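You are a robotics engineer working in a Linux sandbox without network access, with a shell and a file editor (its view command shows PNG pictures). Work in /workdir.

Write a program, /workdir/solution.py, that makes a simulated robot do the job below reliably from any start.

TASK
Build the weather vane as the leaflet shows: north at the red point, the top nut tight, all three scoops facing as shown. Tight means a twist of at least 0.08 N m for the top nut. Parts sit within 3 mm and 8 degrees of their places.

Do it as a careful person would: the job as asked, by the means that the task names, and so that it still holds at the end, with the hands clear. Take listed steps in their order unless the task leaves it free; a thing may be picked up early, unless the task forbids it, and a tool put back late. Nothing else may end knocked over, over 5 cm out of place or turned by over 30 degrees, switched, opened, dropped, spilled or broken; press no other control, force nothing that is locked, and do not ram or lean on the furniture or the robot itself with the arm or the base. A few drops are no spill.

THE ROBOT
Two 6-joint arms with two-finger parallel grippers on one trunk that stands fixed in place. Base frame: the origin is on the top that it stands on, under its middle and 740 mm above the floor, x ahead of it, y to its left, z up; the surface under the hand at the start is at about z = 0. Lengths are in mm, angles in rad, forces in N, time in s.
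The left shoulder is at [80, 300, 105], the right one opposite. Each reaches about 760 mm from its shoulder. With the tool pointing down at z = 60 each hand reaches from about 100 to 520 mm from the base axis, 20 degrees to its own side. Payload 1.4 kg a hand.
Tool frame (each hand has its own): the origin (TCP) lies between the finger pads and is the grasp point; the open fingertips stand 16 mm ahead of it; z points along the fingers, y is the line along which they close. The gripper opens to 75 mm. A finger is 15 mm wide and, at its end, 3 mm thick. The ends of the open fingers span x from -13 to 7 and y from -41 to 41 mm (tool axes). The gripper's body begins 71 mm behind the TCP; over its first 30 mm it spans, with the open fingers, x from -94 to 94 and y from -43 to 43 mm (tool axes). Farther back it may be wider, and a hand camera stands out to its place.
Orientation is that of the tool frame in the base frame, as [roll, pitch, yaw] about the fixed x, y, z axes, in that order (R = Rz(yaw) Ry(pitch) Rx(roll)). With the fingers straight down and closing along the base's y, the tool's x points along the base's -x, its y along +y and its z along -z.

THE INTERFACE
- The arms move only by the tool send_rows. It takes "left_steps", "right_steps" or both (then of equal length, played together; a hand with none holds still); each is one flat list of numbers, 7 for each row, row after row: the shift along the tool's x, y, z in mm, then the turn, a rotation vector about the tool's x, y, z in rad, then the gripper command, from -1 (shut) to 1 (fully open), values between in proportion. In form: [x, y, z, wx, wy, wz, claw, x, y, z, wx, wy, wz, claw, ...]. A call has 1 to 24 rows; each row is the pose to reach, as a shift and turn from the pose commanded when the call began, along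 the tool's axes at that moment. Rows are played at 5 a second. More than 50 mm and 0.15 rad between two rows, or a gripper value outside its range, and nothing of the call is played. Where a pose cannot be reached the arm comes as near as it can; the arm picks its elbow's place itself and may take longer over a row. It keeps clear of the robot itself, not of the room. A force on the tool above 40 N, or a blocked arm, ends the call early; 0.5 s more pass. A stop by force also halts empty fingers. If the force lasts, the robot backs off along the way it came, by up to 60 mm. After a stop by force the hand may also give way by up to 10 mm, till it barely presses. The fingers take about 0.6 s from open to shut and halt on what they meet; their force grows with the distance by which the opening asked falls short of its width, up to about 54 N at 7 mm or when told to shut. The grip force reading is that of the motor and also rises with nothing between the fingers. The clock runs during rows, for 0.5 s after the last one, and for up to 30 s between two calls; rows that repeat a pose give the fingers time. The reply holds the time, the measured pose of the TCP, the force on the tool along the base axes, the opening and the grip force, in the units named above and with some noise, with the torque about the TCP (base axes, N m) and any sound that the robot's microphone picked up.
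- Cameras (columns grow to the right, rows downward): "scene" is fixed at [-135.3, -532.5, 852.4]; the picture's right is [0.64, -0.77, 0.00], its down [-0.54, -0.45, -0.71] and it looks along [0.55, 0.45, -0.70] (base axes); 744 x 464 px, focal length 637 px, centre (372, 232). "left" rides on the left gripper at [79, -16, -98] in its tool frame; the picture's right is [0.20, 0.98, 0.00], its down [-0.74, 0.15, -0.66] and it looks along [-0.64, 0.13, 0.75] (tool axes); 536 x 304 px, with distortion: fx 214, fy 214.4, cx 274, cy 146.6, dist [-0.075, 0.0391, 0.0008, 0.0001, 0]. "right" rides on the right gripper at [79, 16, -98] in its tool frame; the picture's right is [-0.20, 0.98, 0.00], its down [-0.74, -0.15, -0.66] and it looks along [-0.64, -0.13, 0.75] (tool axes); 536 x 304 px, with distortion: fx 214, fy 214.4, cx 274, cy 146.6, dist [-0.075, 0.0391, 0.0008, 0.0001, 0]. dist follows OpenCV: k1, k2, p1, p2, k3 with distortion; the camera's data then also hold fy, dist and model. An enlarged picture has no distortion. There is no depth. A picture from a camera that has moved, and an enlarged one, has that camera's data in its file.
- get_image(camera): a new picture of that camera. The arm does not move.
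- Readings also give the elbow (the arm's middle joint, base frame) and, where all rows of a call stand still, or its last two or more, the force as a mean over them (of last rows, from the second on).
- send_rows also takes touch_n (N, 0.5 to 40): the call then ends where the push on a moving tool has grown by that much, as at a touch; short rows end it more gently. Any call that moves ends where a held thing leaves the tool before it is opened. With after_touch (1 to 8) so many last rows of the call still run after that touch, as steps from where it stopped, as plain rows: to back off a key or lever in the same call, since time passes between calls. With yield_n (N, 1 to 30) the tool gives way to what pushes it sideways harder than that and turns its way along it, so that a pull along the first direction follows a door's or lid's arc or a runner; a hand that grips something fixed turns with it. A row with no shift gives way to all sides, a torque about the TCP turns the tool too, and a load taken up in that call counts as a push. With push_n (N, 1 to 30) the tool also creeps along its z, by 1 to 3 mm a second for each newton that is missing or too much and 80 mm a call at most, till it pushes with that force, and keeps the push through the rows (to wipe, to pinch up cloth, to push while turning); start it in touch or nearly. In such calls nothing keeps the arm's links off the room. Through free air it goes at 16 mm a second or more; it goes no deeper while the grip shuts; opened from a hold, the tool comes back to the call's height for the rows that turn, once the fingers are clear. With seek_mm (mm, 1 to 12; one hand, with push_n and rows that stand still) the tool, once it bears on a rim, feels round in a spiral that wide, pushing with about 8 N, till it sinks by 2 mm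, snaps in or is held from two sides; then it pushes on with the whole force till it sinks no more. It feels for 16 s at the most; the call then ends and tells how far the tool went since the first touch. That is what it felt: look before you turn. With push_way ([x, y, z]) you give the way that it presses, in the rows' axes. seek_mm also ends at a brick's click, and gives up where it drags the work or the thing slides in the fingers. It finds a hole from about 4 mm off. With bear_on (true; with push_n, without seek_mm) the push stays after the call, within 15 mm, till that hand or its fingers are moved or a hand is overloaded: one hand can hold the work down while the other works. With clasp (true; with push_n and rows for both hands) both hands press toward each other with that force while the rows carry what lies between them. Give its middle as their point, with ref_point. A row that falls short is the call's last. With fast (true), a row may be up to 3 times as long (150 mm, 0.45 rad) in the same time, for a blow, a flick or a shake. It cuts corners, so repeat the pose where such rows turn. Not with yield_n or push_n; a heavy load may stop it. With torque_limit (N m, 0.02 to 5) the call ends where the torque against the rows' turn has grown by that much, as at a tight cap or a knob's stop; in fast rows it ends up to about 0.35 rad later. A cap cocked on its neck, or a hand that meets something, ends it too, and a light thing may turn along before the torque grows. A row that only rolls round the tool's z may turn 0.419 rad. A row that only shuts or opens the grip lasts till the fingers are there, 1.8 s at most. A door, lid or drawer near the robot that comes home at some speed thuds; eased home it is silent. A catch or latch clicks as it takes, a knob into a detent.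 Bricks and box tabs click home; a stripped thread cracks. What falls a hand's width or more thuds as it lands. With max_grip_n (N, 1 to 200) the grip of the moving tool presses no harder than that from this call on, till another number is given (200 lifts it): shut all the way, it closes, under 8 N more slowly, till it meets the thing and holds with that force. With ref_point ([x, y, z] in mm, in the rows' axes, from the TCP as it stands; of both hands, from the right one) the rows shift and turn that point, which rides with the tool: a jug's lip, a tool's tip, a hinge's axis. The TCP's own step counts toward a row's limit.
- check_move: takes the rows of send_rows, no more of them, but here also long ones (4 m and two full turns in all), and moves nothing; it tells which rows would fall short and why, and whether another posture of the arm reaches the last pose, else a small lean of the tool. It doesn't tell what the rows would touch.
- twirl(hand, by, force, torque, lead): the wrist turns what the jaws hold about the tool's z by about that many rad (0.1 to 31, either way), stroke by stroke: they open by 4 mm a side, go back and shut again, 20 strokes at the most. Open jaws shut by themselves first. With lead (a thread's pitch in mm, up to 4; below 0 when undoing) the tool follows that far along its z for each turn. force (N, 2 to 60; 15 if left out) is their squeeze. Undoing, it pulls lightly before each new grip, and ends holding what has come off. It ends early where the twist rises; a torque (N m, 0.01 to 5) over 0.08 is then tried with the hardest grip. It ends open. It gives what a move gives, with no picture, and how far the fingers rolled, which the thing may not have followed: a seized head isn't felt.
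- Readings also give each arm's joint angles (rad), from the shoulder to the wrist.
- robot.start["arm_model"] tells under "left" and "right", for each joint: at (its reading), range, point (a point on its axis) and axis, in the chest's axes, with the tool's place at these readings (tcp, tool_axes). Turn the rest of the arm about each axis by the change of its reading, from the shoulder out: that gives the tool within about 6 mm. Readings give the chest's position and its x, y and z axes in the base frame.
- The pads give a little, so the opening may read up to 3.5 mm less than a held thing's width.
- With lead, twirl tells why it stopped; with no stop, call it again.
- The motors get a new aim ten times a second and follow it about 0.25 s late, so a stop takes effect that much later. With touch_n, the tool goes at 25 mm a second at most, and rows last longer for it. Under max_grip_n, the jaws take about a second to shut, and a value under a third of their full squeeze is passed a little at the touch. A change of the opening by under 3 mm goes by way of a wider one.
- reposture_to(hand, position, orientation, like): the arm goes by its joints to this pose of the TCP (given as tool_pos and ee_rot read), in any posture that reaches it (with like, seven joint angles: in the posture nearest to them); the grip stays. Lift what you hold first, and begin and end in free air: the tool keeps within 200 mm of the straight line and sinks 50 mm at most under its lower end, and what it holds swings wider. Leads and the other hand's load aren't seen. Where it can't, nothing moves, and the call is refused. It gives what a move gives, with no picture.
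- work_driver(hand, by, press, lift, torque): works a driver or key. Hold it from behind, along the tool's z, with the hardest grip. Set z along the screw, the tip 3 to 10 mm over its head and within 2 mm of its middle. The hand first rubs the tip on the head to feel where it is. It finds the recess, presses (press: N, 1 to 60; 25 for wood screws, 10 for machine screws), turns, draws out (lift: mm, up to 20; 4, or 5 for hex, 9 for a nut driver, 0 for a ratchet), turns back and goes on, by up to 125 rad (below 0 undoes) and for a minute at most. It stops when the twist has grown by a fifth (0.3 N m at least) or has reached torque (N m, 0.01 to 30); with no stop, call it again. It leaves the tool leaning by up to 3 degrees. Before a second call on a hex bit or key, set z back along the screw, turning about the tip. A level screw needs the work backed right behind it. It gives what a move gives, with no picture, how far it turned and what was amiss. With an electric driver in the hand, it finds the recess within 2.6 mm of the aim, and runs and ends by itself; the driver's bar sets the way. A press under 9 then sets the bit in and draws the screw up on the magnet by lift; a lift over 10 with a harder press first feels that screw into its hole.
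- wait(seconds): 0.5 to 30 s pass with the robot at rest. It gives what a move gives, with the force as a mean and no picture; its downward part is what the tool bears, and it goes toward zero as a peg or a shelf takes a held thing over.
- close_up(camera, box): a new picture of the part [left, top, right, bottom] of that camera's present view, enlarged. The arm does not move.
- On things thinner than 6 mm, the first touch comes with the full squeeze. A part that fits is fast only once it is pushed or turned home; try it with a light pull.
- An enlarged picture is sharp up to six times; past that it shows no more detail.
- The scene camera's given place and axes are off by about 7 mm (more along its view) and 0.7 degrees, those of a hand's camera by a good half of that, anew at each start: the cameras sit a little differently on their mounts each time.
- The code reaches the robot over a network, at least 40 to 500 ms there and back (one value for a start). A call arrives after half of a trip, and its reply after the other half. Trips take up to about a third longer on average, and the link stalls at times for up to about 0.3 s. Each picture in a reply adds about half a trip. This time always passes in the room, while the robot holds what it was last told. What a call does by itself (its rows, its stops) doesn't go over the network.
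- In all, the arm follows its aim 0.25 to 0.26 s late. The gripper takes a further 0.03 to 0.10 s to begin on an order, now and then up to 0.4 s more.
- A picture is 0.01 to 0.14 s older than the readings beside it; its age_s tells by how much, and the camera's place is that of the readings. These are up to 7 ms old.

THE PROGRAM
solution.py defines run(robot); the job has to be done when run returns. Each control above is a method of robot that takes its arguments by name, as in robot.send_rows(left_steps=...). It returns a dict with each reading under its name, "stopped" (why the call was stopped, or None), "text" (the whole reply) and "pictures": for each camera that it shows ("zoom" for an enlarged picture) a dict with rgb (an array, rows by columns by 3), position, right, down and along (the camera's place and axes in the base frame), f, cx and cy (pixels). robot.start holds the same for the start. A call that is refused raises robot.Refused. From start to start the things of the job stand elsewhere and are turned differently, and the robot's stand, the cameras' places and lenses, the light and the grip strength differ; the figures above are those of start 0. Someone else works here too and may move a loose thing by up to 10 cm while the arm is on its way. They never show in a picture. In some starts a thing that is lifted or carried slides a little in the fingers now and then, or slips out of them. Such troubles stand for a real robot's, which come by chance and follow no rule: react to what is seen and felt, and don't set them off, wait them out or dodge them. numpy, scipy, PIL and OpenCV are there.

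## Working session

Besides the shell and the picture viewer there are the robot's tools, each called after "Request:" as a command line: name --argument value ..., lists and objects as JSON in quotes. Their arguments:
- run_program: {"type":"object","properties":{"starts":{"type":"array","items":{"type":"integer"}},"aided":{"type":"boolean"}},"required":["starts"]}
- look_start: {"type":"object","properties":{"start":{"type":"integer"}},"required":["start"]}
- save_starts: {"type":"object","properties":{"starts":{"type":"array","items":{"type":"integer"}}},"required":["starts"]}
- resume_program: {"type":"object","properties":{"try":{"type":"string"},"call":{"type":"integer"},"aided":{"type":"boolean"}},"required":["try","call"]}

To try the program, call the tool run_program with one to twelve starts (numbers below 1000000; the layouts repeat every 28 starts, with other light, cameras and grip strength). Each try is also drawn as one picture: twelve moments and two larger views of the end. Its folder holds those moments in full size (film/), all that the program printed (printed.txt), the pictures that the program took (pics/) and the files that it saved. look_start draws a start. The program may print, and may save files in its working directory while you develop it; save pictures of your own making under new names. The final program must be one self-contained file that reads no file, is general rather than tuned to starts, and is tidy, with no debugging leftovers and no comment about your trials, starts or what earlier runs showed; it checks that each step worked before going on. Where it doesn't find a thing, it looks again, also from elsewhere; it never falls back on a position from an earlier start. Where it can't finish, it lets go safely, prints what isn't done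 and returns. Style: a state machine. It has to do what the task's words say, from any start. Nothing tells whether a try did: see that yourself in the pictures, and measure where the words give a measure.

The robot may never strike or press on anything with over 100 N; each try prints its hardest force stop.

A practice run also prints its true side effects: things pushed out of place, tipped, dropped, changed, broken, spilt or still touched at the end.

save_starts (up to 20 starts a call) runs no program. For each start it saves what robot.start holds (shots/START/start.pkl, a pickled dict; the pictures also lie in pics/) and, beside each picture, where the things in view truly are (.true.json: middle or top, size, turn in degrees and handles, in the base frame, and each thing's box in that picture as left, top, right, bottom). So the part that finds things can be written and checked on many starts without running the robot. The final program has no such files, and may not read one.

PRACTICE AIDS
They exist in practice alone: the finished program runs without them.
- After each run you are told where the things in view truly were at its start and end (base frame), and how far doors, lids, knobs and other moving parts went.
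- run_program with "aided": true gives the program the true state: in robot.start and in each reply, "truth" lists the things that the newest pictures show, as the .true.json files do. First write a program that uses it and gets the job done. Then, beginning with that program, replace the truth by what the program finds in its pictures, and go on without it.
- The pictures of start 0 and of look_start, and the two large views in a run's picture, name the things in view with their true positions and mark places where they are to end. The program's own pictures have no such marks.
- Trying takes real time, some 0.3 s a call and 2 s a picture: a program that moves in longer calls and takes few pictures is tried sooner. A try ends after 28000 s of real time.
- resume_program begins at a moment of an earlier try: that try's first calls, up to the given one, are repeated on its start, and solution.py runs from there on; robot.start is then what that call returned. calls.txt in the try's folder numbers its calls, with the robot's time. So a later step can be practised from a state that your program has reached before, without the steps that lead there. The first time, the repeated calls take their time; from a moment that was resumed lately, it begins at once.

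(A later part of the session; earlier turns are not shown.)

```bash
cd /workdir; python3 - <<'E'
import json
for s in range(28):
    t=json.load(open(f'shots/{s}/pics/000_scene.true.json'))['things']
    print('---',s)
    for x in t:
        print('  ',x['name'],x['centre'],x['size'],x['yaw'],x['tilt'],x['foot_top_z'], {k:v for k,v in x.items() if k not in('name','centre','size','yaw','tilt','foot_top_z','box')} or '')
E
python3 -c "
import numpy,scipy,cv2,PIL;print(numpy.__version__,scipy.__version__,cv2.__version__,PIL.__version__)"; python3 -c "import torch" ; python3 -c "import sklearn"; python3 -c "import matplotlib"; python3 -c "import mujoco"; which gcc g++ cc
```

```text
--- 0
   north sign [465.0, 250.0, 38.0] [34.0, 5.0, 46.0] -90.0 0 [15.0, 61.0] 
   east sign [465.0, 390.0, 38.0] [34.0, 5.0, 46.0] -90.0 0 [15.0, 61.0] 
   south sign [465.0, 180.0, 38.0] [34.0, 5.0, 46.0] -90.0 0 [15.0, 61.0] 
   west sign [465.0, 320.0, 38.0] [34.0, 5.0, 46.0] -90.0 0 [15.0, 61.0] 
   mast sleeve [369.0, 196.0, 44.0] [18.0, 18.0, 65.0] -12.0 0 [11.0, 76.0] 
   wind arrow [186.0, 103.0, 34.0] [178.0, 19.0, 45.0] 103.0 0 [11.0, 56.0] 
   three-armed wheel [553.0, -355.0, 18.0] [117.0, 135.0, 20.0] 7.0 8 [-1.0, 38.0] 
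   wind scoop [317.0, -227.0, 19.0] [40.0, 20.0, 58.0] 78.0 75 [1.0, 37.0] 
   wind scoop [361.0, -262.0, 19.0] [40.0, 20.0, 58.0] 117.0 75 [1.0, 37.0] 
   wind scoop [402.0, -390.0, 19.0] [40.0, 20.0, 58.0] 91.0 75 [1.0, 37.0] 
   top nut [210.0, -149.0, 22.0] [26.0, 26.0, 22.0] -34.0 0 [11.0, 33.0] 
   tennis ball [357.0, 515.0, 33.0] [66.0, 66.0, 66.0] 96.0 0 [0.0, 66.0] 
   weather vane leaflet [661.0, 218.0, 133.0] [420.0, 193.0, 265.0] -88.0 0 [0.0, 265.0] 
   grey play board [360.0, 0.0, 16.0] [900.0, 350.0, 31.0] -90.0 0 [0.0, 31.0] 
   compass base [320.0, 0.0, 90.0] [160.0, 160.0, 158.0] -90.0 0 [11.0, 169.0] 
--- 1
   north sign [465.0, 200.0, 38.0] [34.0, 5.0, 46.0] -90.0 0 [15.0, 61.0] 
   east sign [465.0, 340.0, 38.0] [34.0, 5.0, 46.0] -90.0 0 [15.0, 61.0] 
   south sign [465.0, 130.0, 38.0] [34.0, 5.0, 46.0] -90.0 0 [15.0, 61.0] 
   west sign [465.0, 270.0, 38.0] [34.0, 5.0, 46.0] -90.0 0 [15.0, 61.0] 
   mast sleeve [384.0, -163.0, 44.0] [18.0, 18.0, 65.0] 46.0 0 [11.0, 76.0] 
   wind arrow [521.0, 237.0, 34.0] [178.0, 19.0, 45.0] -104.0 0 [11.0, 56.0] 
   three-armed wheel [299.0, -310.0, 21.0] [117.0, 135.0, 20.0] -91.0 0 [11.0, 31.0] 
   wind scoop [564.0, -245.0, 29.0] [40.0, 20.0, 58.0] 151.0 0 [0.0, 59.0] 
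   wind scoop [493.0, -339.0, 24.0] [40.0, 20.0, 58.0] 140.0 105 [5.0, 42.0] 
   wind scoop [538.0, -469.0, 29.0] [40.0, 20.0, 58.0] -118.0 0 [0.0, 59.0] 
   top nut [433.0, -135.0, 22.0] [26.0, 26.0, 22.0] 153.0 0 [11.0, 33.0] 
   tennis ball [365.0, 475.0, 33.0] [66.0, 66.0, 66.0] 88.0 0 [0.0, 66.0] 
   grey play board [360.0, -50.0, 16.0] [900.0, 350.0, 31.0] -90.0 0 [0.0, 31.0] 
   compass base [320.0, -50.0, 90.0] [160.0, 160.0, 158.0] -90.0 0 [11.0, 169.0] 
   weather vane leaflet [660.0, 150.0, 133.0] [420.0, 193.0, 265.0] -90.0 0 [0.0, 265.0] 
--- 2
   north sign [415.0, 250.0, 38.0] [34.0, 5.0, 46.0] -90.0 0 [15.0, 61.0] 
   east sign [415.0, 390.0, 38.0] [34.0, 5.0, 46.0] -90.0 0 [15.0, 61.0] 
   south sign [415.0, 180.0, 38.0] [34.0, 5.0, 46.0] -90.0 0 [15.0, 61.0] 
   west sign [415.0, 320.0, 38.0] [34.0, 5.0, 46.0] -90.0 0 [15.0, 61.0] 
   mast sleeve [459.0, 376.0, 44.0] [18.0, 18.0, 65.0] 87.0 0 [11.0, 76.0] 
   wind arrow [323.0, 329.0, 34.0] [178.0, 19.0, 45.0] 132.0 0 [11.0, 56.0] 
   three-armed wheel [246.0, -285.0, 21.0] [117.0, 135.0, 20.0] -143.0 0 [11.0, 31.0] 
   wind scoop [506.0, -281.0, 29.0] [40.0, 20.0, 58.0] 143.0 0 [0.0, 59.0] 
   wind scoop [446.0, -286.0, 20.0] [40.0, 20.0, 58.0] 154.0 76 [-6.0, 46.0] 
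   wind scoop [444.0, -418.0, 19.0] [40.0, 20.0, 58.0] 125.0 75 [1.0, 37.0] 
   top nut [398.0, -26.0, 22.0] [26.0, 26.0, 22.0] -43.0 0 [11.0, 33.0] 
   weather vane leaflet [612.0, 243.0, 133.0] [420.0, 193.0, 265.0] -92.0 0 [0.0, 265.0] 
   tennis ball [315.0, 524.0, 33.0] [66.0, 66.0, 66.0] 78.0 18 [-11.0, 77.0] 
   grey play board [310.0, 0.0, 16.0] [900.0, 350.0, 31.0] -90.0 0 [0.0, 31.0] 
   compass base [270.0, 0.0, 90.0] [160.0, 160.0, 158.0] -90.0 0 [11.0, 169.0] 
--- 3
   north sign [465.0, 300.0, 38.0] [34.0, 5.0, 46.0] -90.0 0 [15.0, 61.0] 
   east sign [465.0, 440.0, 38.0] [34.0, 5.0, 46.0] -90.0 0 [15.0, 61.0] 
   south sign [465.0, 230.0, 38.0] [34.0, 5.0, 46.0] -90.0 0 [15.0, 61.0] 
   west sign [465.0, 370.0, 38.0] [34.0, 5.0, 46.0] -90.0 0 [15.0, 61.0] 
   mast sleeve [225.0, 206.0, 44.0] [18.0, 18.0, 65.0] -64.0 0 [11.0, 76.0] 
   wind arrow [429.0, 407.0, 34.0] [178.0, 19.0, 45.0] -98.0 0 [11.0, 56.0] 
   three-armed wheel [295.0, -293.0, 21.0] [117.0, 135.0, 20.0] -86.0 0 [11.0, 31.0] 
   wind scoop [539.0, -108.0, 29.0] [40.0, 20.0, 58.0] -97.0 0 [0.0, 59.0] 
   wind scoop [515.0, -263.0, 19.0] [40.0, 20.0, 58.0] -107.0 72 [-1.0, 38.0] 
   wind scoop [560.0, -332.0, 29.0] [40.0, 20.0, 58.0] -85.0 0 [0.0, 59.0] 
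   top nut [451.0, 53.0, 22.0] [26.0, 26.0, 22.0] 173.0 0 [11.0, 33.0] 
   tennis ball [337.0, 576.0, 33.0] [66.0, 66.0, 66.0] 86.0 0 [0.0, 66.0] 
   grey play board [360.0, 50.0, 16.0] [900.0, 350.0, 31.0] -90.0 0 [0.0, 31.0] 
   compass base [320.0, 50.0, 90.0] [160.0, 160.0, 158.0] -90.0 0 [11.0, 169.0] 
--- 4
   north sign [465.0, 400.0, 38.0] [34.0, 5.0, 46.0] -90.0 0 [15.0, 61.0] 
   east sign [465.0, 540.0, 38.0] [34.0, 5.0, 46.0] -90.0 0 [15.0, 61.0] 
   south sign [465.0, 330.0, 38.0] [34.0, 5.0, 46.0] -90.0 0 [15.0, 61.0] 
   west sign [465.0, 470.0, 38.0] [34.0, 5.0, 46.0] -90.0 0 [15.0, 61.0] 
   mast sleeve [358.0, 262.0, 44.0] [18.0, 18.0, 65.0] 7.0 0 [11.0, 76.0] 
   wind arrow [316.0, 489.0, 34.0] [178.0, 19.0, 45.0] -112.0 0 [11.0, 56.0] 
   three-armed wheel [354.0, -168.0, 21.0] [117.0, 135.0, 20.0] -152.0 0 [11.0, 31.0] 
   wind scoop [564.0, -73.0, 29.0] [40.0, 20.0, 58.0] -43.0 0 [0.0, 59.0] 
   wind scoop [520.0, -152.0, 19.0] [40.0, 20.0, 58.0] -168.0 75 [1.0, 37.0] 
   wind scoop [459.0, -290.0, 19.0] [40.0, 20.0, 58.0] -22.0 75 [1.0, 37.0] 
   top nut [323.0, -42.0, 22.0] [26.0, 26.0, 22.0] -88.0 0 [11.0, 33.0] 
   tennis ball [371.0, 675.0, 33.0] [66.0, 66.0, 66.0] 69.0 0 [0.0, 66.0] 
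   compass base [320.0, 150.0, 90.0] [160.0, 160.0, 158.0] -90.0 0 [11.0, 169.0] 
   grey play board [360.0, 150.0, 16.0] [900.0, 350.0, 31.0] -90.0 0 [0.0, 31.0] 
--- 5
   north sign [465.0, 200.0, 38.0] [34.0, 5.0, 46.0] -90.0 0 [15.0, 61.0] 
   east sign [465.0, 340.0, 38.0] [34.0, 5.0, 46.0] -90.0 0 [15.0, 61.0] 
   south sign [465.0, 130.0, 38.0] [34.0, 5.0, 46.0] -90.0 0 [15.0, 61.0] 
   west sign [465.0, 270.0, 38.0] [34.0, 5.0, 46.0] -90.0 0 [15.0, 61.0] 
   mast sleeve [330.0, -203.0, 44.0] [18.0, 18.0, 65.0] -95.0 0 [11.0, 76.0] 
   wind arrow [287.0, 271.0, 34.0] [178.0, 19.0, 45.0] 38.0 0 [11.0, 56.0] 
   three-armed wheel [327.0, -319.0, 21.0] [117.0, 135.0, 20.0] -105.0 0 [11.0, 31.0] 
   wind scoop [513.0, -282.0, 19.0] [40.0, 20.0, 58.0] 70.0 75 [1.0, 37.0] 
   wind scoop [538.0, -353.0, 29.0] [40.0, 20.0, 58.0] -128.0 0 [0.0, 59.0] 
   top nut [240.0, -198.0, 22.0] [26.0, 26.0, 22.0] 103.0 0 [11.0, 33.0] 
   tennis ball [363.0, 473.0, 33.0] [66.0, 66.0, 66.0] 95.0 0 [0.0, 66.0] 
   grey play board [360.0, -50.0, 16.0] [900.0, 350.0, 31.0] -90.0 0 [0.0, 31.0] 
   compass base [320.0, -50.0, 90.0] [160.0, 160.0, 158.0] -90.0 0 [11.0, 169.0] 
   weather vane leaflet [649.0, 140.0, 133.0] [420.0, 193.0, 265.0] -90.0 0 [0.0, 265.0] 
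--- 6
   north sign [465.0, 200.0, 38.0] [34.0, 5.0, 46.0] -90.0 0 [15.0, 61.0] 
   east sign [465.0, 340.0, 38.0] [34.0, 5.0, 46.0] -90.0 0 [15.0, 61.0] 
   south sign [465.0, 130.0, 38.0] [34.0, 5.0, 46.0] -90.0 0 [15.0, 61.0] 
   west sign [465.0, 270.0, 38.0] [34.0, 5.0, 46.0] -90.0 0 [15.0, 61.0] 
   mast sleeve [265.0, 236.0, 44.0] [18.0, 18.0, 65.0] -148.0 0 [11.0, 76.0] 
   wind arrow [246.0, 71.0, 34.0] [178.0, 19.0, 45.0] 179.0 0 [11.0, 56.0] 
   three-armed wheel [235.0, -375.0, 21.0] [117.0, 135.0, 20.0] -76.0 0 [11.0, 31.0] 
   wind scoop [494.0, -239.0, 19.0] [40.0, 20.0, 58.0] -174.0 76 [-1.0, 40.0] 
   wind scoop [462.0, -330.0, 44.0] [40.0, 20.0, 58.0] -90.0 0 [15.0, 74.0] 
   wind scoop [544.0, -361.0, 29.0] [40.0, 20.0, 58.0] 22.0 0 [0.0, 59.0] 
   top nut [387.0, -274.0, 22.0] [26.0, 26.0, 22.0] 36.0 0 [11.0, 33.0] 
   tennis ball [337.0, 479.0, 33.0] [66.0, 66.0, 66.0] 71.0 0 [0.0, 66.0] 
   grey play board [360.0, -50.0, 16.0] [900.0, 350.0, 31.0] -90.0 0 [0.0, 31.0] 
   compass base [320.0, -50.0, 90.0] [160.0, 160.0, 158.0] -90.0 0 [11.0, 169.0] 
   weather vane leaflet [655.0, 157.0, 133.0] [420.0, 193.0, 265.0] -89.0 0 [0.0, 265.0] 
--- 7
   north sign [415.0, 400.0, 38.0] [34.0, 5.0, 46.0] -90.0 0 [15.0, 61.0] 
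   east sign [415.0, 540.0, 38.0] [34.0, 5.0, 46.0] -90.0 0 [15.0, 61.0] 
   south sign [415.0, 330.0, 38.0] [34.0, 5.0, 46.0] -90.0 0 [15.0, 61.0] 
   west sign [415.0, 470.0, 38.0] [34.0, 5.0, 46.0] -90.0 0 [15.0, 61.0] 
   mast sleeve [321.0, 313.0, 44.0] [18.0, 18.0, 65.0] 110.0 0 [11.0, 76.0] 
   wind arrow [229.0, 430.0, 34.0] [178.0, 19.0, 45.0] 61.0 0 [11.0, 56.0] 
   three-armed wheel [484.0, -7.0, 21.0] [117.0, 135.0, 20.0] -106.0 8 [0.0, 43.0] 
   wind scoop [271.0, -51.0, 19.0] [40.0, 20.0, 58.0] 8.0 75 [1.0, 37.0] 
   wind scoop [438.0, -139.0, 25.0] [40.0, 20.0, 58.0] 131.0 109 [2.0, 47.0] 
   wind scoop [500.0, -156.0, 29.0] [40.0, 20.0, 58.0] -88.0 0 [0.0, 59.0] 
   top nut [150.0, -113.0, 22.0] [26.0, 26.0, 22.0] -46.0 0 [11.0, 33.0] 
   tennis ball [301.0, 674.0, 33.0] [66.0, 66.0, 66.0] 110.0 0 [0.0, 66.0] 
   compass base [270.0, 150.0, 90.0] [160.0, 160.0, 158.0] -90.0 0 [11.0, 169.0] 
   grey play board [310.0, 150.0, 16.0] [900.0, 350.0, 31.0] -90.0 0 [0.0, 31.0] 
   weather vane leaflet [608.0, 371.0, 133.0] [420.0, 193.0, 265.0] -88.0 0 [0.0, 265.0] 
--- 8
   north sign [465.0, 200.0, 38.0] [34.0, 5.0, 46.0] -90.0 0 [15.0, 61.0] 
   east sign [465.0, 340.0, 38.0] [34.0, 5.0, 46.0] -90.0 0 [15.0, 61.0] 
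   south sign [465.0, 130.0, 38.0] [34.0, 5.0, 46.0] -90.0 0 [15.0, 61.0] 
   west sign [465.0, 270.0, 38.0] [34.0, 5.0, 46.0] -90.0 0 [15.0, 61.0] 
   mast sleeve [141.0, -111.0, 9.0] [18.0, 18.0, 65.0] 91.0 90 [-3.0, 21.0] 
   wind arrow [291.0, 65.0, 34.0] [178.0, 19.0, 45.0] 9.0 0 [11.0, 56.0] 
   three-armed wheel [287.0, -423.0, 21.0] [117.0, 135.0, 20.0] -162.0 0 [11.0, 31.0] 
   wind scoop [341.0, -255.0, 19.0] [40.0, 20.0, 58.0] 150.0 75 [1.0, 37.0] 
   wind scoop [491.0, -305.0, 25.0] [40.0, 20.0, 58.0] 110.0 109 [5.0, 45.0] 
   wind scoop [520.0, -488.0, 19.0] [40.0, 20.0, 58.0] -48.0 73 [0.0, 38.0] 
   top nut [212.0, -232.0, 22.0] [26.0, 26.0, 22.0] -43.0 0 [11.0, 33.0] 
   tennis ball [354.0, 463.0, 33.0] [66.0, 66.0, 66.0] 95.0 0 [0.0, 66.0] 
   weather vane leaflet [662.0, 101.0, 133.0] [420.0, 193.0, 265.0] -88.0 0 [0.0, 265.0] 
   grey play board [360.0, -50.0, 16.0] [900.0, 350.0, 31.0] -90.0 0 [0.0, 31.0] 
   compass base [320.0, -50.0, 90.0] [160.0, 160.0, 158.0] -90.0 0 [11.0, 169.0] 
--- 9
   north sign [465.0, 300.0, 38.0] [34.0, 5.0, 46.0] -90.0 0 [15.0, 61.0] 
   east sign [465.0, 440.0, 38.0] [34.0, 5.0, 46.0] -90.0 0 [15.0, 61.0] 
   south sign [465.0, 230.0, 38.0] [34.0, 5.0, 46.0] -90.0 0 [15.0, 61.0] 
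   west sign [465.0, 370.0, 38.0] [34.0, 5.0, 46.0] -90.0 0 [15.0, 61.0] 
   mast sleeve [434.0, 210.0, 44.0] [18.0, 18.0, 65.0] 75.0 0 [11.0, 76.0] 
   wind arrow [301.0, 390.0, 34.0] [178.0, 19.0, 45.0] -83.0 0 [11.0, 56.0] 
   three-armed wheel [303.0, -218.0, 21.0] [117.0, 135.0, 20.0] 111.0 0 [11.0, 31.0] 
   wind scoop [347.0, -105.0, 19.0] [40.0, 20.0, 58.0] 138.0 75 [1.0, 37.0] 
   wind scoop [536.0, -172.0, 17.0] [40.0, 20.0, 58.0] -22.0 55 [-10.0, 44.0] 
   wind scoop [500.0, -352.0, 19.0] [40.0, 20.0, 58.0] 100.0 75 [1.0, 37.0] 
   top nut [199.0, -76.0, 22.0] [26.0, 26.0, 22.0] 178.0 0 [11.0, 33.0] 
   weather vane leaflet [662.0, 257.0, 133.0] [420.0, 193.0, 265.0] -90.0 0 [0.0, 265.0] 
   grey play board [360.0, 50.0, 16.0] [900.0, 350.0, 31.0] -90.0 0 [0.0, 31.0] 
   compass base [320.0, 50.0, 90.0] [160.0, 160.0, 158.0] -90.0 0 [11.0, 169.0] 
   tennis ball [347.0, 567.0, 33.0] [66.0, 66.0, 66.0] 80.0 24 [-12.0, 78.0] 
--- 10
   north sign [465.0, 300.0, 38.0] [34.0, 5.0, 46.0] -90.0 0 [15.0, 61.0] 
   east sign [465.0, 440.0, 38.0] [34.0, 5.0, 46.0] -90.0 0 [15.0, 61.0] 
   south sign [465.0, 230.0, 38.0] [34.0, 5.0, 46.0] -90.0 0 [15.0, 61.0] 
   west sign [465.0, 370.0, 38.0] [34.0, 5.0, 46.0] -90.0 0 [15.0, 61.0] 
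   mast sleeve [484.0, 25.0, 44.0] [18.0, 18.0, 65.0] -119.0 0 [11.0, 76.0] 
   wind arrow [527.0, 511.0, 23.0] [178.0, 19.0, 45.0] -173.0 2 [-3.0, 49.0] 
   three-armed wheel [509.0, -407.0, 21.0] [117.0, 135.0, 20.0] -78.0 0 [11.0, 31.0] 
   wind scoop [515.0, -102.0, 19.0] [40.0, 20.0, 58.0] 65.0 75 [1.0, 37.0] 
   wind scoop [391.0, -206.0, 19.0] [40.0, 20.0, 58.0] 166.0 75 [1.0, 37.0] 
   wind scoop [553.0, -289.0, 29.0] [40.0, 20.0, 58.0] -153.0 0 [0.0, 59.0] 
   top nut [209.0, -175.0, 22.0] [26.0, 26.0, 22.0] 63.0 0 [11.0, 33.0] 
   tennis ball [357.0, 564.0, 33.0] [66.0, 66.0, 66.0] 84.0 0 [0.0, 66.0] 
   grey play board [360.0, 50.0, 16.0] [900.0, 350.0, 31.0] -90.0 0 [0.0, 31.0] 
   compass base [320.0, 50.0, 90.0] [160.0, 160.0, 158.0] -90.0 0 [11.0, 169.0] 
--- 11
   north sign [465.0, 250.0, 38.0] [34.0, 5.0, 46.0] -90.0 0 [15.0, 61.0] 
   east sign [465.0, 390.0, 38.0] [34.0, 5.0, 46.0] -90.0 0 [15.0, 61.0] 
   south sign [465.0, 180.0, 38.0] [34.0, 5.0, 46.0] -90.0 0 [15.0, 61.0] 
   west sign [465.0, 320.0, 38.0] [34.0, 5.0, 46.0] -90.0 0 [15.0, 61.0] 
   mast sleeve [211.0, 48.0, 44.0] [18.0, 18.0, 65.0] -115.0 0 [11.0, 76.0] 
   wind arrow [313.0, 326.0, 34.0] [178.0, 19.0, 45.0] 0.0 0 [11.0, 56.0] 
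   three-armed wheel [263.0, -328.0, 21.0] [117.0, 135.0, 20.0] 65.0 0 [11.0, 31.0] 
   wind scoop [459.0, -74.0, 19.0] [40.0, 20.0, 58.0] -158.0 75 [1.0, 37.0] 
   wind scoop [345.0, -224.0, 19.0] [40.0, 20.0, 58.0] 174.0 75 [1.0, 37.0] 
   wind scoop [497.0, -319.0, 19.0] [40.0, 20.0, 58.0] 143.0 75 [1.0, 37.0] 
   top nut [168.0, -141.0, 11.0] [26.0, 26.0, 22.0] -61.0 0 [0.0, 22.0] 
   tennis ball [370.0, 506.0, 33.0] [66.0, 66.0, 66.0] 87.0 10 [-5.0, 71.0] 
   weather vane leaflet [658.0, 185.0, 133.0] [420.0, 193.0, 265.0] -88.0 0 [0.0, 265.0] 
   grey play board [360.0, 0.0, 16.0] [900.0, 350.0, 31.0] -90.0 0 [0.0, 31.0] 
   compass base [320.0, 0.0, 90.0] [160.0, 160.0, 158.0] -90.0 0 [11.0, 169.0] 
--- 12
   north sign [465.0, 250.0, 38.0] [34.0, 5.0, 46.0] -90.0 0 [15.0, 61.0] 
   east sign [465.0, 390.0, 38.0] [34.0, 5.0, 46.0] -90.0 0 [15.0, 61.0] 
   south sign [465.0, 180.0, 38.0] [34.0, 5.0, 46.0] -90.0 0 [15.0, 61.0] 
   west sign [465.0, 320.0, 38.0] [34.0, 5.0, 46.0] -90.0 0 [15.0, 61.0] 
   mast sleeve [515.0, 266.0, 44.0] [18.0, 18.0, 65.0] 13.0 0 [11.0, 76.0] 
   wind arrow [329.0, 371.0, 34.0] [178.0, 19.0, 45.0] -179.0 0 [11.0, 56.0] 
   three-armed wheel [299.0, -335.0, 21.0] [117.0, 135.0, 20.0] 46.0 0 [11.0, 31.0] 
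   wind scoop [565.0, -68.0, 9.0] [40.0, 20.0, 58.0] 76.0 76 [-16.0, 35.0] 
   wind scoop [556.0, -260.0, 29.0] [40.0, 20.0, 58.0] 140.0 0 [0.0, 59.0] 
   wind scoop [488.0, -340.0, 25.0] [40.0, 20.0, 58.0] 75.0 111 [4.0, 47.0] 
   top nut [332.0, -172.0, 22.0] [26.0, 26.0, 22.0] -14.0 0 [11.0, 33.0] 
   tennis ball [366.0, 521.0, 33.0] [66.0, 66.0, 66.0] 94.0 0 [0.0, 66.0] 
< truncated lines 202-240 >
...5.0, 370.0, 38.0] [34.0, 5.0, 46.0] -90.0 0 [15.0, 61.0] 
   mast sleeve [519.0, 376.0, 44.0] [18.0, 18.0, 65.0] -126.0 0 [11.0, 76.0] 
   wind arrow [483.0, 99.0, 34.0] [178.0, 19.0, 45.0] -57.0 0 [11.0, 56.0] 
   three-armed wheel [263.0, -245.0, 21.0] [117.0, 135.0, 20.0] 132.0 0 [11.0, 31.0] 
   wind scoop [546.0, -144.0, 29.0] [40.0, 20.0, 58.0] -57.0 0 [0.0, 59.0] 
   wind scoop [486.0, -191.0, 25.0] [40.0, 20.0, 58.0] 121.0 111 [1.0, 49.0] 
   wind scoop [474.0, -384.0, 19.0] [40.0, 20.0, 58.0] 119.0 75 [1.0, 37.0] 
   top nut [225.0, -119.0, 22.0] [26.0, 26.0, 22.0] 29.0 0 [11.0, 33.0] 
   tennis ball [342.0, 564.0, 33.0] [66.0, 66.0, 66.0] 90.0 0 [0.0, 66.0] 
   grey play board [360.0, 50.0, 16.0] [900.0, 350.0, 31.0] -90.0 0 [0.0, 31.0] 
   compass base [320.0, 50.0, 90.0] [160.0, 160.0, 158.0] -90.0 0 [11.0, 169.0] 
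--- 16
   north sign [415.0, 250.0, 38.0] [34.0, 5.0, 46.0] -90.0 0 [15.0, 61.0] 
   east sign [415.0, 390.0, 38.0] [34.0, 5.0, 46.0] -90.0 0 [15.0, 61.0] 
   south sign [415.0, 180.0, 38.0] [34.0, 5.0, 46.0] -90.0 0 [15.0, 61.0] 
   west sign [415.0, 320.0, 38.0] [34.0, 5.0, 46.0] -90.0 0 [15.0, 61.0] 
   mast sleeve [246.0, 329.0, 44.0] [18.0, 18.0, 65.0] 165.0 0 [11.0, 76.0] 
   wind arrow [317.0, 302.0, 34.0] [178.0, 19.0, 45.0] -84.0 0 [11.0, 56.0] 
   three-armed wheel [276.0, -361.0, 21.0] [117.0, 135.0, 20.0] 46.0 0 [11.0, 31.0] 
   wind scoop [447.0, -165.0, 19.0] [40.0, 20.0, 58.0] 146.0 75 [1.0, 37.0] 
   wind scoop [445.0, -291.0, 20.0] [40.0, 20.0, 58.0] -147.0 76 [-6.0, 46.0] 
   top nut [382.0, -30.0, 22.0] [26.0, 26.0, 22.0] 131.0 0 [11.0, 33.0] 
   weather vane leaflet [605.0, 228.0, 133.0] [420.0, 193.0, 265.0] -90.0 0 [0.0, 265.0] 
   tennis ball [287.0, 523.0, 33.0] [66.0, 66.0, 66.0] 101.0 0 [0.0, 66.0] 
   grey play board [310.0, 0.0, 16.0] [900.0, 350.0, 31.0] -90.0 0 [0.0, 31.0] 
   compass base [270.0, 0.0, 90.0] [160.0, 160.0, 158.0] -90.0 0 [11.0, 169.0] 
--- 17
   north sign [415.0, 400.0, 38.0] [34.0, 5.0, 46.0] -90.0 0 [15.0, 61.0] 
   east sign [415.0, 540.0, 38.0] [34.0, 5.0, 46.0] -90.0 0 [15.0, 61.0] 
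   south sign [415.0, 330.0, 38.0] [34.0, 5.0, 46.0] -90.0 0 [15.0, 61.0] 
   west sign [415.0, 470.0, 38.0] [34.0, 5.0, 46.0] -90.0 0 [15.0, 61.0] 
   mast sleeve [250.0, -15.0, 44.0] [18.0, 18.0, 65.0] 32.0 0 [11.0, 76.0] 
   wind arrow [147.0, 364.0, 34.0] [178.0, 19.0, 45.0] -94.0 0 [11.0, 56.0] 
   three-armed wheel [245.0, -214.0, 21.0] [117.0, 135.0, 20.0] -29.0 0 [11.0, 31.0] 
   wind scoop [472.0, 27.0, 19.0] [40.0, 20.0, 58.0] -151.0 75 [1.0, 37.0] 
   wind scoop [468.0, -44.0, 19.0] [40.0, 20.0, 58.0] -65.0 71 [-1.0, 39.0] 
   wind scoop [457.0, -160.0, 19.0] [40.0, 20.0, 58.0] 144.0 75 [1.0, 37.0] 
   top nut [163.0, 19.0, 22.0] [26.0, 26.0, 22.0] -43.0 0 [11.0, 33.0] 
   tennis ball [293.0, 668.0, 33.0] [66.0, 66.0, 66.0] 100.0 0 [0.0, 66.0] 
   compass base [270.0, 150.0, 90.0] [160.0, 160.0, 158.0] -90.0 0 [11.0, 169.0] 
   grey play board [310.0, 150.0, 16.0] [900.0, 350.0, 31.0] -90.0 0 [0.0, 31.0] 
   weather vane leaflet [601.0, 349.0, 133.0] [420.0, 193.0, 265.0] -90.0 0 [0.0, 265.0] 
--- 18
   north sign [465.0, 400.0, 38.0] [34.0, 5.0, 46.0] -90.0 0 [15.0, 61.0] 
   east sign [465.0, 540.0, 38.0] [34.0, 5.0, 46.0] -90.0 0 [15.0, 61.0] 
   south sign [465.0, 330.0, 38.0] [34.0, 5.0, 46.0] -90.0 0 [15.0, 61.0] 
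   west sign [465.0, 470.0, 38.0] [34.0, 5.0, 46.0] -90.0 0 [15.0, 61.0] 
   mast sleeve [523.0, 384.0, 44.0] [18.0, 18.0, 65.0] -124.0 0 [11.0, 76.0] 
   wind arrow [355.0, 517.0, 34.0] [178.0, 19.0, 45.0] -118.0 0 [11.0, 56.0] 
   three-armed wheel [265.0, -207.0, 21.0] [117.0, 135.0, 20.0] -134.0 0 [11.0, 31.0] 
   wind scoop [538.0, -36.0, 17.0] [40.0, 20.0, 58.0] -134.0 54 [-8.0, 42.0] 
   wind scoop [411.0, -112.0, 19.0] [40.0, 20.0, 58.0] -35.0 75 [1.0, 37.0] 
   wind scoop [412.0, -299.0, 17.0] [40.0, 20.0, 58.0] 170.0 54 [-8.0, 42.0] 
   top nut [303.0, -43.0, 22.0] [26.0, 26.0, 22.0] 175.0 0 [11.0, 33.0] 
   tennis ball [339.0, 668.0, 33.0] [66.0, 66.0, 66.0] 98.0 0 [0.0, 66.0] 
   compass base [320.0, 150.0, 90.0] [160.0, 160.0, 158.0] -90.0 0 [11.0, 169.0] 
   grey play board [360.0, 150.0, 16.0] [900.0, 350.0, 31.0] -90.0 0 [0.0, 31.0] 
--- 19
   north sign [465.0, 300.0, 38.0] [34.0, 5.0, 46.0] -90.0 0 [15.0, 61.0] 
   east sign [465.0, 440.0, 38.0] [34.0, 5.0, 46.0] -90.0 0 [15.0, 61.0] 
   south sign [465.0, 230.0, 38.0] [34.0, 5.0, 46.0] -90.0 0 [15.0, 61.0] 
   west sign [465.0, 370.0, 38.0] [34.0, 5.0, 46.0] -90.0 0 [15.0, 61.0] 
   mast sleeve [175.0, 160.0, 33.0] [18.0, 18.0, 65.0] -95.0 0 [0.0, 65.0] 
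   wind arrow [232.0, 252.0, 34.0] [178.0, 19.0, 45.0] -21.0 0 [11.0, 56.0] 
   three-armed wheel [283.0, -303.0, 21.0] [117.0, 135.0, 20.0] -57.0 0 [11.0, 31.0] 
   wind scoop [375.0, -117.0, 19.0] [40.0, 20.0, 58.0] 23.0 75 [1.0, 37.0] 
   wind scoop [511.0, -234.0, 19.0] [40.0, 20.0, 58.0] -131.0 75 [1.0, 37.0] 
   wind scoop [451.0, -381.0, 19.0] [40.0, 20.0, 58.0] 104.0 75 [1.0, 37.0] 
   top nut [240.0, -133.0, 22.0] [26.0, 26.0, 22.0] -48.0 0 [11.0, 33.0] 
   weather vane leaflet [666.0, 243.0, 133.0] [420.0, 193.0, 265.0] -90.0 0 [0.0, 265.0] 
   grey play board [360.0, 50.0, 16.0] [900.0, 350.0, 31.0] -90.0 0 [0.0, 31.0] 
   compass base [320.0, 50.0, 90.0] [160.0, 160.0, 158.0] -90.0 0 [11.0, 169.0] 
   tennis ball [368.0, 566.0, 33.0] [66.0, 66.0, 66.0] 97.0 0 [0.0, 66.0] 
--- 20
   north sign [465.0, 300.0, 38.0] [34.0, 5.0, 46.0] -90.0 0 [15.0, 61.0] 
   east sign [465.0, 440.0, 38.0] [34.0, 5.0, 46.0] -90.0 0 [15.0, 61.0] 
   south sign [465.0, 230.0, 38.0] [34.0, 5.0, 46.0] -90.0 0 [15.0, 61.0] 
   west sign [465.0, 370.0, 38.0] [34.0, 5.0, 46.0] -90.0 0 [15.0, 61.0] 
   mast sleeve [460.0, -42.0, 44.0] [18.0, 18.0, 65.0] -126.0 0 [11.0, 76.0] 
   wind arrow [273.0, 359.0, 34.0] [178.0, 19.0, 45.0] -105.0 0 [11.0, 56.0] 
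   three-armed wheel [317.0, -344.0, 21.0] [117.0, 135.0, 20.0] 179.0 0 [11.0, 31.0] 
   wind scoop [413.0, -88.0, 19.0] [40.0, 20.0, 58.0] 48.0 75 [1.0, 37.0] 
   wind scoop [348.0, -157.0, 19.0] [40.0, 20.0, 58.0] 49.0 75 [1.0, 37.0] 
   wind scoop [514.0, -240.0, 19.0] [40.0, 20.0, 58.0] -46.0 75 [1.0, 37.0] 
   top nut [169.0, -103.0, 11.0] [26.0, 26.0, 22.0] -60.0 0 [0.0, 22.0] 
   weather vane leaflet [658.0, 269.0, 133.0] [420.0, 193.0, 265.0] -92.0 0 [0.0, 265.0] 
   grey play board [360.0, 50.0, 16.0] [900.0, 350.0, 31.0] -90.0 0 [0.0, 31.0] 
   compass base [320.0, 50.0, 90.0] [160.0, 160.0, 158.0] -90.0 0 [11.0, 169.0] 
   tennis ball [348.0, 554.0, 33.0] [66.0, 66.0, 66.0] 97.0 0 [0.0, 66.0] 
--- 21
   north sign [415.0, 250.0, 38.0] [34.0, 5.0, 46.0] -90.0 0 [15.0, 61.0] 
   east sign [415.0, 390.0, 38.0] [34.0, 5.0, 46.0] -90.0 0 [15.0, 61.0] 
   south sign [415.0, 180.0, 38.0] [34.0, 5.0, 46.0] -90.0 0 [15.0, 61.0] 
   west sign [415.0, 320.0, 38.0] [34.0, 5.0, 46.0] -90.0 0 [15.0, 61.0] 
   mast sleeve [303.0, 404.0, 44.0] [18.0, 18.0, 65.0] -114.0 0 [11.0, 76.0] 
   wind arrow [237.0, 268.0, 34.0] [178.0, 19.0, 45.0] -144.0 0 [11.0, 56.0] 
   three-armed wheel [253.0, -299.0, 21.0] [117.0, 135.0, 20.0] 25.0 0 [11.0, 31.0] 
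   wind scoop [386.0, -241.0, 19.0] [40.0, 20.0, 58.0] -7.0 75 [1.0, 38.0] 
   wind scoop [481.0, -266.0, 17.0] [40.0, 20.0, 58.0] -96.0 54 [-8.0, 42.0] 
   top nut [225.0, -115.0, 22.0] [26.0, 26.0, 22.0] -177.0 0 [11.0, 33.0] 
   weather vane leaflet [601.0, 197.0, 133.0] [420.0, 193.0, 265.0] -91.0 0 [0.0, 265.0] 
   tennis ball [301.0, 525.0, 33.0] [66.0, 66.0, 66.0] 101.0 0 [0.0, 66.0] 
   grey play board [310.0, 0.0, 16.0] [900.0, 350.0, 31.0] -90.0 0 [0.0, 31.0] 
   compass base [270.0, 0.0, 90.0] [160.0, 160.0, 158.0] -90.0 0 [11.0, 169.0] 
--- 22
   north sign [465.0, 300.0, 38.0] [34.0, 5.0, 46.0] -90.0 0 [15.0, 61.0] 
   east sign [465.0, 440.0, 38.0] [34.0, 5.0, 46.0] -90.0 0 [15.0, 61.0] 
   south sign [465.0, 230.0, 38.0] [34.0, 5.0, 46.0] -90.0 0 [15.0, 61.0] 
   west sign [465.0, 370.0, 38.0] [34.0, 5.0, 46.0] -90.0 0 [15.0, 61.0] 
   mast sleeve [412.0, 192.0, 44.0] [18.0, 18.0, 65.0] -178.0 0 [11.0, 76.0] 
   wind arrow [252.0, 304.0, 34.0] [178.0, 19.0, 45.0] 136.0 0 [11.0, 56.0] 
   three-armed wheel [266.0, -298.0, 21.0] [117.0, 135.0, 20.0] 139.0 0 [11.0, 31.0] 
   wind scoop [490.0, -175.0, 24.0] [40.0, 20.0, 58.0] 37.0 107 [5.0, 44.0] 
   wind scoop [545.0, -284.0, 11.0] [40.0, 20.0, 58.0] 59.0 94 [-2.0, 23.0] 
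   wind scoop [453.0, -359.0, 19.0] [40.0, 20.0, 58.0] 20.0 75 [1.0, 37.0] 
   top nut [400.0, -127.0, 22.0] [26.0, 26.0, 22.0] -59.0 0 [11.0, 33.0] 
   weather vane leaflet [665.0, 226.0, 133.0] [420.0, 193.0, 265.0] -89.0 0 [0.0, 265.0] 
   grey play board [360.0, 50.0, 16.0] [900.0, 350.0, 31.0] -90.0 0 [0.0, 31.0] 
   compass base [320.0, 50.0, 90.0] [160.0, 160.0, 158.0] -90.0 0 [11.0, 169.0] 
   tennis ball [350.0, 563.0, 33.0] [66.0, 66.0, 66.0] 83.0 0 [0.0, 66.0] 
--- 23
   north sign [465.0, 200.0, 38.0] [34.0, 5.0, 46.0] -90.0 0 [15.0, 61.0] 
   east sign [465.0, 340.0, 38.0] [34.0, 5.0, 46.0] -90.0 0 [15.0, 61.0] 
   south sign [465.0, 130.0, 38.0] [34.0, 5.0, 46.0] -90.0 0 [15.0, 61.0] 
   west sign [465.0, 270.0, 38.0] [34.0, 5.0, 46.0] -90.0 0 [15.0, 61.0] 
   mast sleeve [238.0, 252.0, 44.0] [18.0, 18.0, 65.0] -46.0 0 [11.0, 76.0] 
   wind arrow [489.0, 10.0, 34.0] [178.0, 19.0, 45.0] 119.0 0 [11.0, 56.0] 
   three-armed wheel [380.0, -313.0, 21.0] [117.0, 135.0, 20.0] -80.0 0 [11.0, 31.0] 
   wind scoop [509.0, -211.0, 19.0] [40.0, 20.0, 58.0] -64.0 75 [1.0, 37.0] 
   wind scoop [498.0, -299.0, 19.0] [40.0, 20.0, 58.0] 167.0 75 [1.0, 37.0] 
   wind scoop [536.0, -456.0, 17.0] [40.0, 20.0, 58.0] -78.0 54 [-8.0, 42.0] 
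   top nut [455.0, -105.0, 22.0] [26.0, 26.0, 22.0] -99.0 0 [11.0, 33.0] 
   tennis ball [343.0, 478.0, 33.0] [66.0, 66.0, 66.0] 89.0 0 [0.0, 66.0] 
   grey play board [360.0, -50.0, 16.0] [900.0, 350.0, 31.0] -90.0 0 [0.0, 31.0] 
   compass base [320.0, -50.0, 90.0] [160.0, 160.0, 158.0] -90.0 0 [11.0, 169.0] 
   weather vane leaflet [663.0, 140.0, 133.0] [420.0, 193.0, 265.0] -89.0 0 [0.0, 265.0] 
--- 24
   north sign [465.0, 250.0, 38.0] [34.0, 5.0, 46.0] -90.0 0 [15.0, 61.0] 
   east sign [465.0, 390.0, 38.0] [34.0, 5.0, 46.0] -90.0 0 [15.0, 61.0] 
   south sign [465.0, 180.0, 38.0] [34.0, 5.0, 46.0] -90.0 0 [15.0, 61.0] 
   west sign [465.0, 320.0, 38.0] [34.0, 5.0, 46.0] -90.0 0 [15.0, 61.0] 
   mast sleeve [198.0, -34.0, 44.0] [18.0, 18.0, 65.0] -11.0 0 [11.0, 76.0] 
   wind arrow [397.0, 299.0, 34.0] [178.0, 19.0, 45.0] 74.0 0 [11.0, 56.0] 
   three-armed wheel [501.0, -467.0, 18.0] [117.0, 135.0, 20.0] -134.0 10 [-7.0, 43.0] 
   wind scoop [442.0, -81.0, 19.0] [40.0, 20.0, 58.0] 42.0 75 [1.0, 37.0] 
   wind scoop [491.0, -282.0, 24.0] [40.0, 20.0, 58.0] 61.0 107 [3.0, 46.0] 
   wind scoop [501.0, -339.0, 19.0] [40.0, 20.0, 58.0] -170.0 75 [1.0, 37.0] 
   top nut [321.0, -251.0, 22.0] [26.0, 26.0, 22.0] -32.0 0 [11.0, 33.0] 
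   tennis ball [336.0, 527.0, 33.0] [66.0, 66.0, 66.0] 95.0 0 [0.0, 66.0] 
   weather vane leaflet [660.0, 200.0, 133.0] [420.0, 193.0, 265.0] -90.0 0 [0.0, 265.0] 
   grey play board [360.0, 0.0, 16.0] [900.0, 350.0, 31.0] -90.0 0 [0.0, 31.0] 
   compass base [320.0, 0.0, 90.0] [160.0, 160.0, 158.0] -90.0 0 [11.0, 169.0] 
--- 25
   north sign [465.0, 350.0, 38.0] [34.0, 5.0, 46.0] -90.0 0 [15.0, 61.0] 
   east sign [465.0, 490.0, 38.0] [34.0, 5.0, 46.0] -90.0 0 [15.0, 61.0] 
   south sign [465.0, 280.0, 38.0] [34.0, 5.0, 46.0] -90.0 0 [15.0, 61.0] 
   west sign [465.0, 420.0, 38.0] [34.0, 5.0, 46.0] -90.0 0 [15.0, 61.0] 
   mast sleeve [393.0, 551.0, 44.0] [18.0, 18.0, 65.0] 82.0 4 [11.0, 77.0] 
   wind arrow [165.0, 109.0, 23.0] [178.0, 19.0, 45.0] 52.0 2 [-3.0, 49.0] 
   three-armed wheel [284.0, -251.0, 21.0] [117.0, 135.0, 20.0] -164.0 0 [11.0, 31.0] 
   wind scoop [343.0, -58.0, 19.0] [40.0, 20.0, 58.0] -46.0 75 [1.0, 37.0] 
   wind scoop [430.0, -120.0, 19.0] [40.0, 20.0, 58.0] -168.0 75 [1.0, 37.0] 
   wind scoop [437.0, -321.0, 19.0] [40.0, 20.0, 58.0] -104.0 75 [1.0, 37.0] 
   top nut [235.0, -26.0, 22.0] [26.0, 26.0, 22.0] 144.0 0 [11.0, 33.0] 
   tennis ball [360.0, 624.0, 33.0] [66.0, 66.0, 66.0] 87.0 0 [0.0, 66.0] 
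   grey play board [360.0, 100.0, 16.0] [900.0, 350.0, 31.0] -90.0 0 [0.0, 31.0] 
   compass base [320.0, 100.0, 90.0] [160.0, 160.0, 158.0] -90.0 0 [11.0, 169.0] 
--- 26
   north sign [465.0, 250.0, 38.0] [34.0, 5.0, 46.0] -90.0 0 [15.0, 61.0] 
   east sign [465.0, 390.0, 38.0] [34.0, 5.0, 46.0] -90.0 0 [15.0, 61.0] 
   south sign [465.0, 180.0, 38.0] [34.0, 5.0, 46.0] -90.0 0 [15.0, 61.0] 
   west sign [465.0, 320.0, 38.0] [34.0, 5.0, 46.0] -90.0 0 [15.0, 61.0] 
   mast sleeve [257.0, 233.0, 44.0] [18.0, 18.0, 65.0] 28.0 0 [11.0, 76.0] 
   wind arrow [415.0, 372.0, 34.0] [178.0, 19.0, 45.0] -100.0 0 [11.0, 56.0] 
   three-armed wheel [335.0, -305.0, 21.0] [117.0, 135.0, 20.0] -90.0 0 [11.0, 31.0] 
   wind scoop [518.0, -226.0, 19.0] [40.0, 20.0, 58.0] 101.0 75 [1.0, 37.0] 
   wind scoop [462.0, -280.0, 44.0] [40.0, 20.0, 58.0] -90.0 0 [15.0, 74.0] 
   wind scoop [437.0, -411.0, 19.0] [40.0, 20.0, 58.0] 6.0 75 [1.0, 37.0] 
   top nut [322.0, -204.0, 22.0] [26.0, 26.0, 22.0] -77.0 0 [11.0, 33.0] 
   tennis ball [348.0, 525.0, 33.0] [66.0, 66.0, 66.0] 90.0 0 [0.0, 66.0] 
   weather vane leaflet [663.0, 170.0, 133.0] [420.0, 193.0, 265.0] -90.0 0 [0.0, 265.0] 
   grey play board [360.0, 0.0, 16.0] [900.0, 350.0, 31.0] -90.0 0 [0.0, 31.0] 
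   compass base [320.0, 0.0, 90.0] [160.0, 160.0, 158.0] -90.0 0 [11.0, 169.0] 
--- 27
   north sign [465.0, 300.0, 38.0] [34.0, 5.0, 46.0] -90.0 0 [15.0, 61.0] 
   east sign [465.0, 440.0, 38.0] [34.0, 5.0, 46.0] -90.0 0 [15.0, 61.0] 
   south sign [465.0, 230.0, 38.0] [34.0, 5.0, 46.0] -90.0 0 [15.0, 61.0] 
   west sign [465.0, 370.0, 38.0] [34.0, 5.0, 46.0] -90.0 0 [15.0, 61.0] 
   mast sleeve [193.0, 112.0, 44.0] [18.0, 18.0, 65.0] -178.0 0 [11.0, 76.0] 
   wind arrow [300.0, 357.0, 34.0] [178.0, 19.0, 45.0] 105.0 0 [11.0, 56.0] 
   three-armed wheel [212.0, -244.0, 21.0] [117.0, 135.0, 20.0] 165.0 0 [11.0, 31.0] 
   wind scoop [557.0, -127.0, 8.0] [40.0, 20.0, 58.0] -139.0 75 [-10.0, 26.0] 
   wind scoop [497.0, -222.0, 19.0] [40.0, 20.0, 58.0] 36.0 75 [1.0, 37.0] 
   wind scoop [559.0, -285.0, 29.0] [40.0, 20.0, 58.0] -174.0 0 [0.0, 59.0] 
   top nut [239.0, -73.0, 22.0] [26.0, 26.0, 22.0] -47.0 0 [11.0, 33.0] 
   weather vane leaflet [653.0, 258.0, 133.0] [420.0, 193.0, 265.0] -88.0 0 [0.0, 265.0] 
   grey play board [360.0, 50.0, 16.0] [900.0, 350.0, 31.0] -90.0 0 [0.0, 31.0] 
   compass base [320.0, 50.0, 90.0] [160.0, 160.0, 158.0] -90.0 0 [11.0, 169.0] 
   tennis ball [369.0, 560.0, 33.0] [66.0, 66.0, 66.0] 84.0 0 [0.0, 66.0] 
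2.3.5 1.16.1 4.12.0 12.3.0Traceback (most recent call last):
  File "<string>", line 1, in <module>
    import torch
ModuleNotFoundError: No module named 'torch'
Traceback (most recent call last):
  File "<string>", line 1, in <module>
    import sklearn
ModuleNotFoundError: No module named 'sklearn'
Traceback (most recent call last):
  File "<string>", line 1, in <module>
    import matplotlib
ModuleNotFoundError: No module named 'matplotlib'
which: no gcc in (/usr/local/sbin:/usr/local/bin:/usr/sbin:/usr/bin:/sbin:/bin)
which: no g++ in (/usr/local/sbin:/usr/local/bin:/usr/sbin:/usr/bin:/sbin:/bin)
which: no cc in (/usr/local/sbin:/usr/local/bin:/usr/sbin:/usr/bin:/sbin:/bin)
```

```bash
cd /workdir; mkdir -p tmp; python3 - <<'E'
from PIL import Image
for k in range(0,28,6):
    ims=[Image.open(f'shots/{s}/pics/000_scene.png') for s in range(k,min(k+6,28))]
    W=Image.new('RGB',(744*2,464*3))
    for i,im in enumerate(ims): W.paste(im,((i%2)*744,(i//2)*464))
    W.save(f'tmp/m{k}.png')
E
```

```text
(no output)
```

View /workdir/tmp/m0.png

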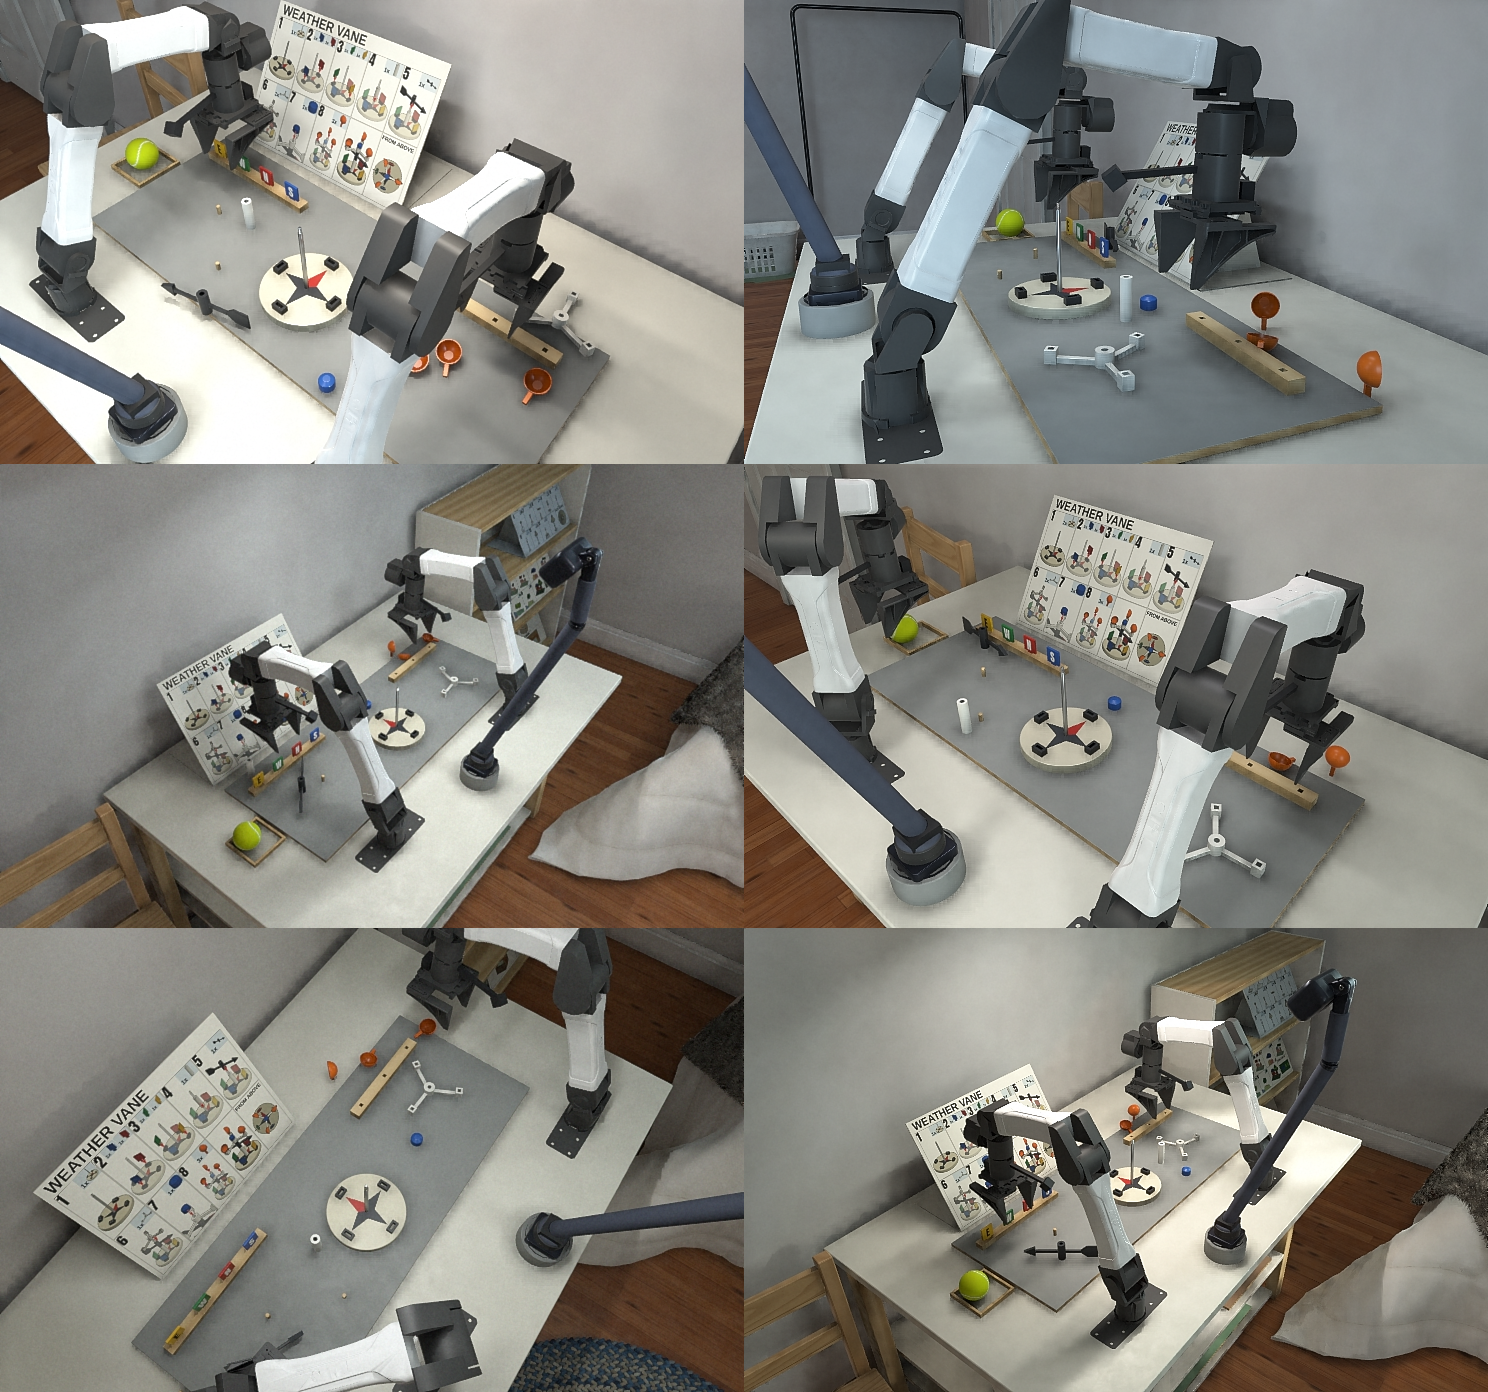

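```bash
cd /workdir; cat > solution.py <<'E'
import numpy as np
def run(robot):
    print([m for m in dir(robot) if not m.startswith('_')])
    t={x['name']:x for x in robot.start['truth']} if isinstance(robot.start.get('truth'),list) else robot.start.get('truth')
    print(robot.start.get('truth'))
    for box in ([270,20,480,215],[290,40,390,125],[370,50,470,140],[275,90,375,175],[350,110,450,210],[265,190,385,310],[210,135,330,215],[410,325,530,415],[490,265,620,345]):
        r=robot.close_up(camera='scene',box=box)
        print(r['text'], {k:(v['rgb'].shape,v['f'],v['cx'],v['cy']) for k,v in r['pictures'].items()})
E
```

```text
(no output)
```

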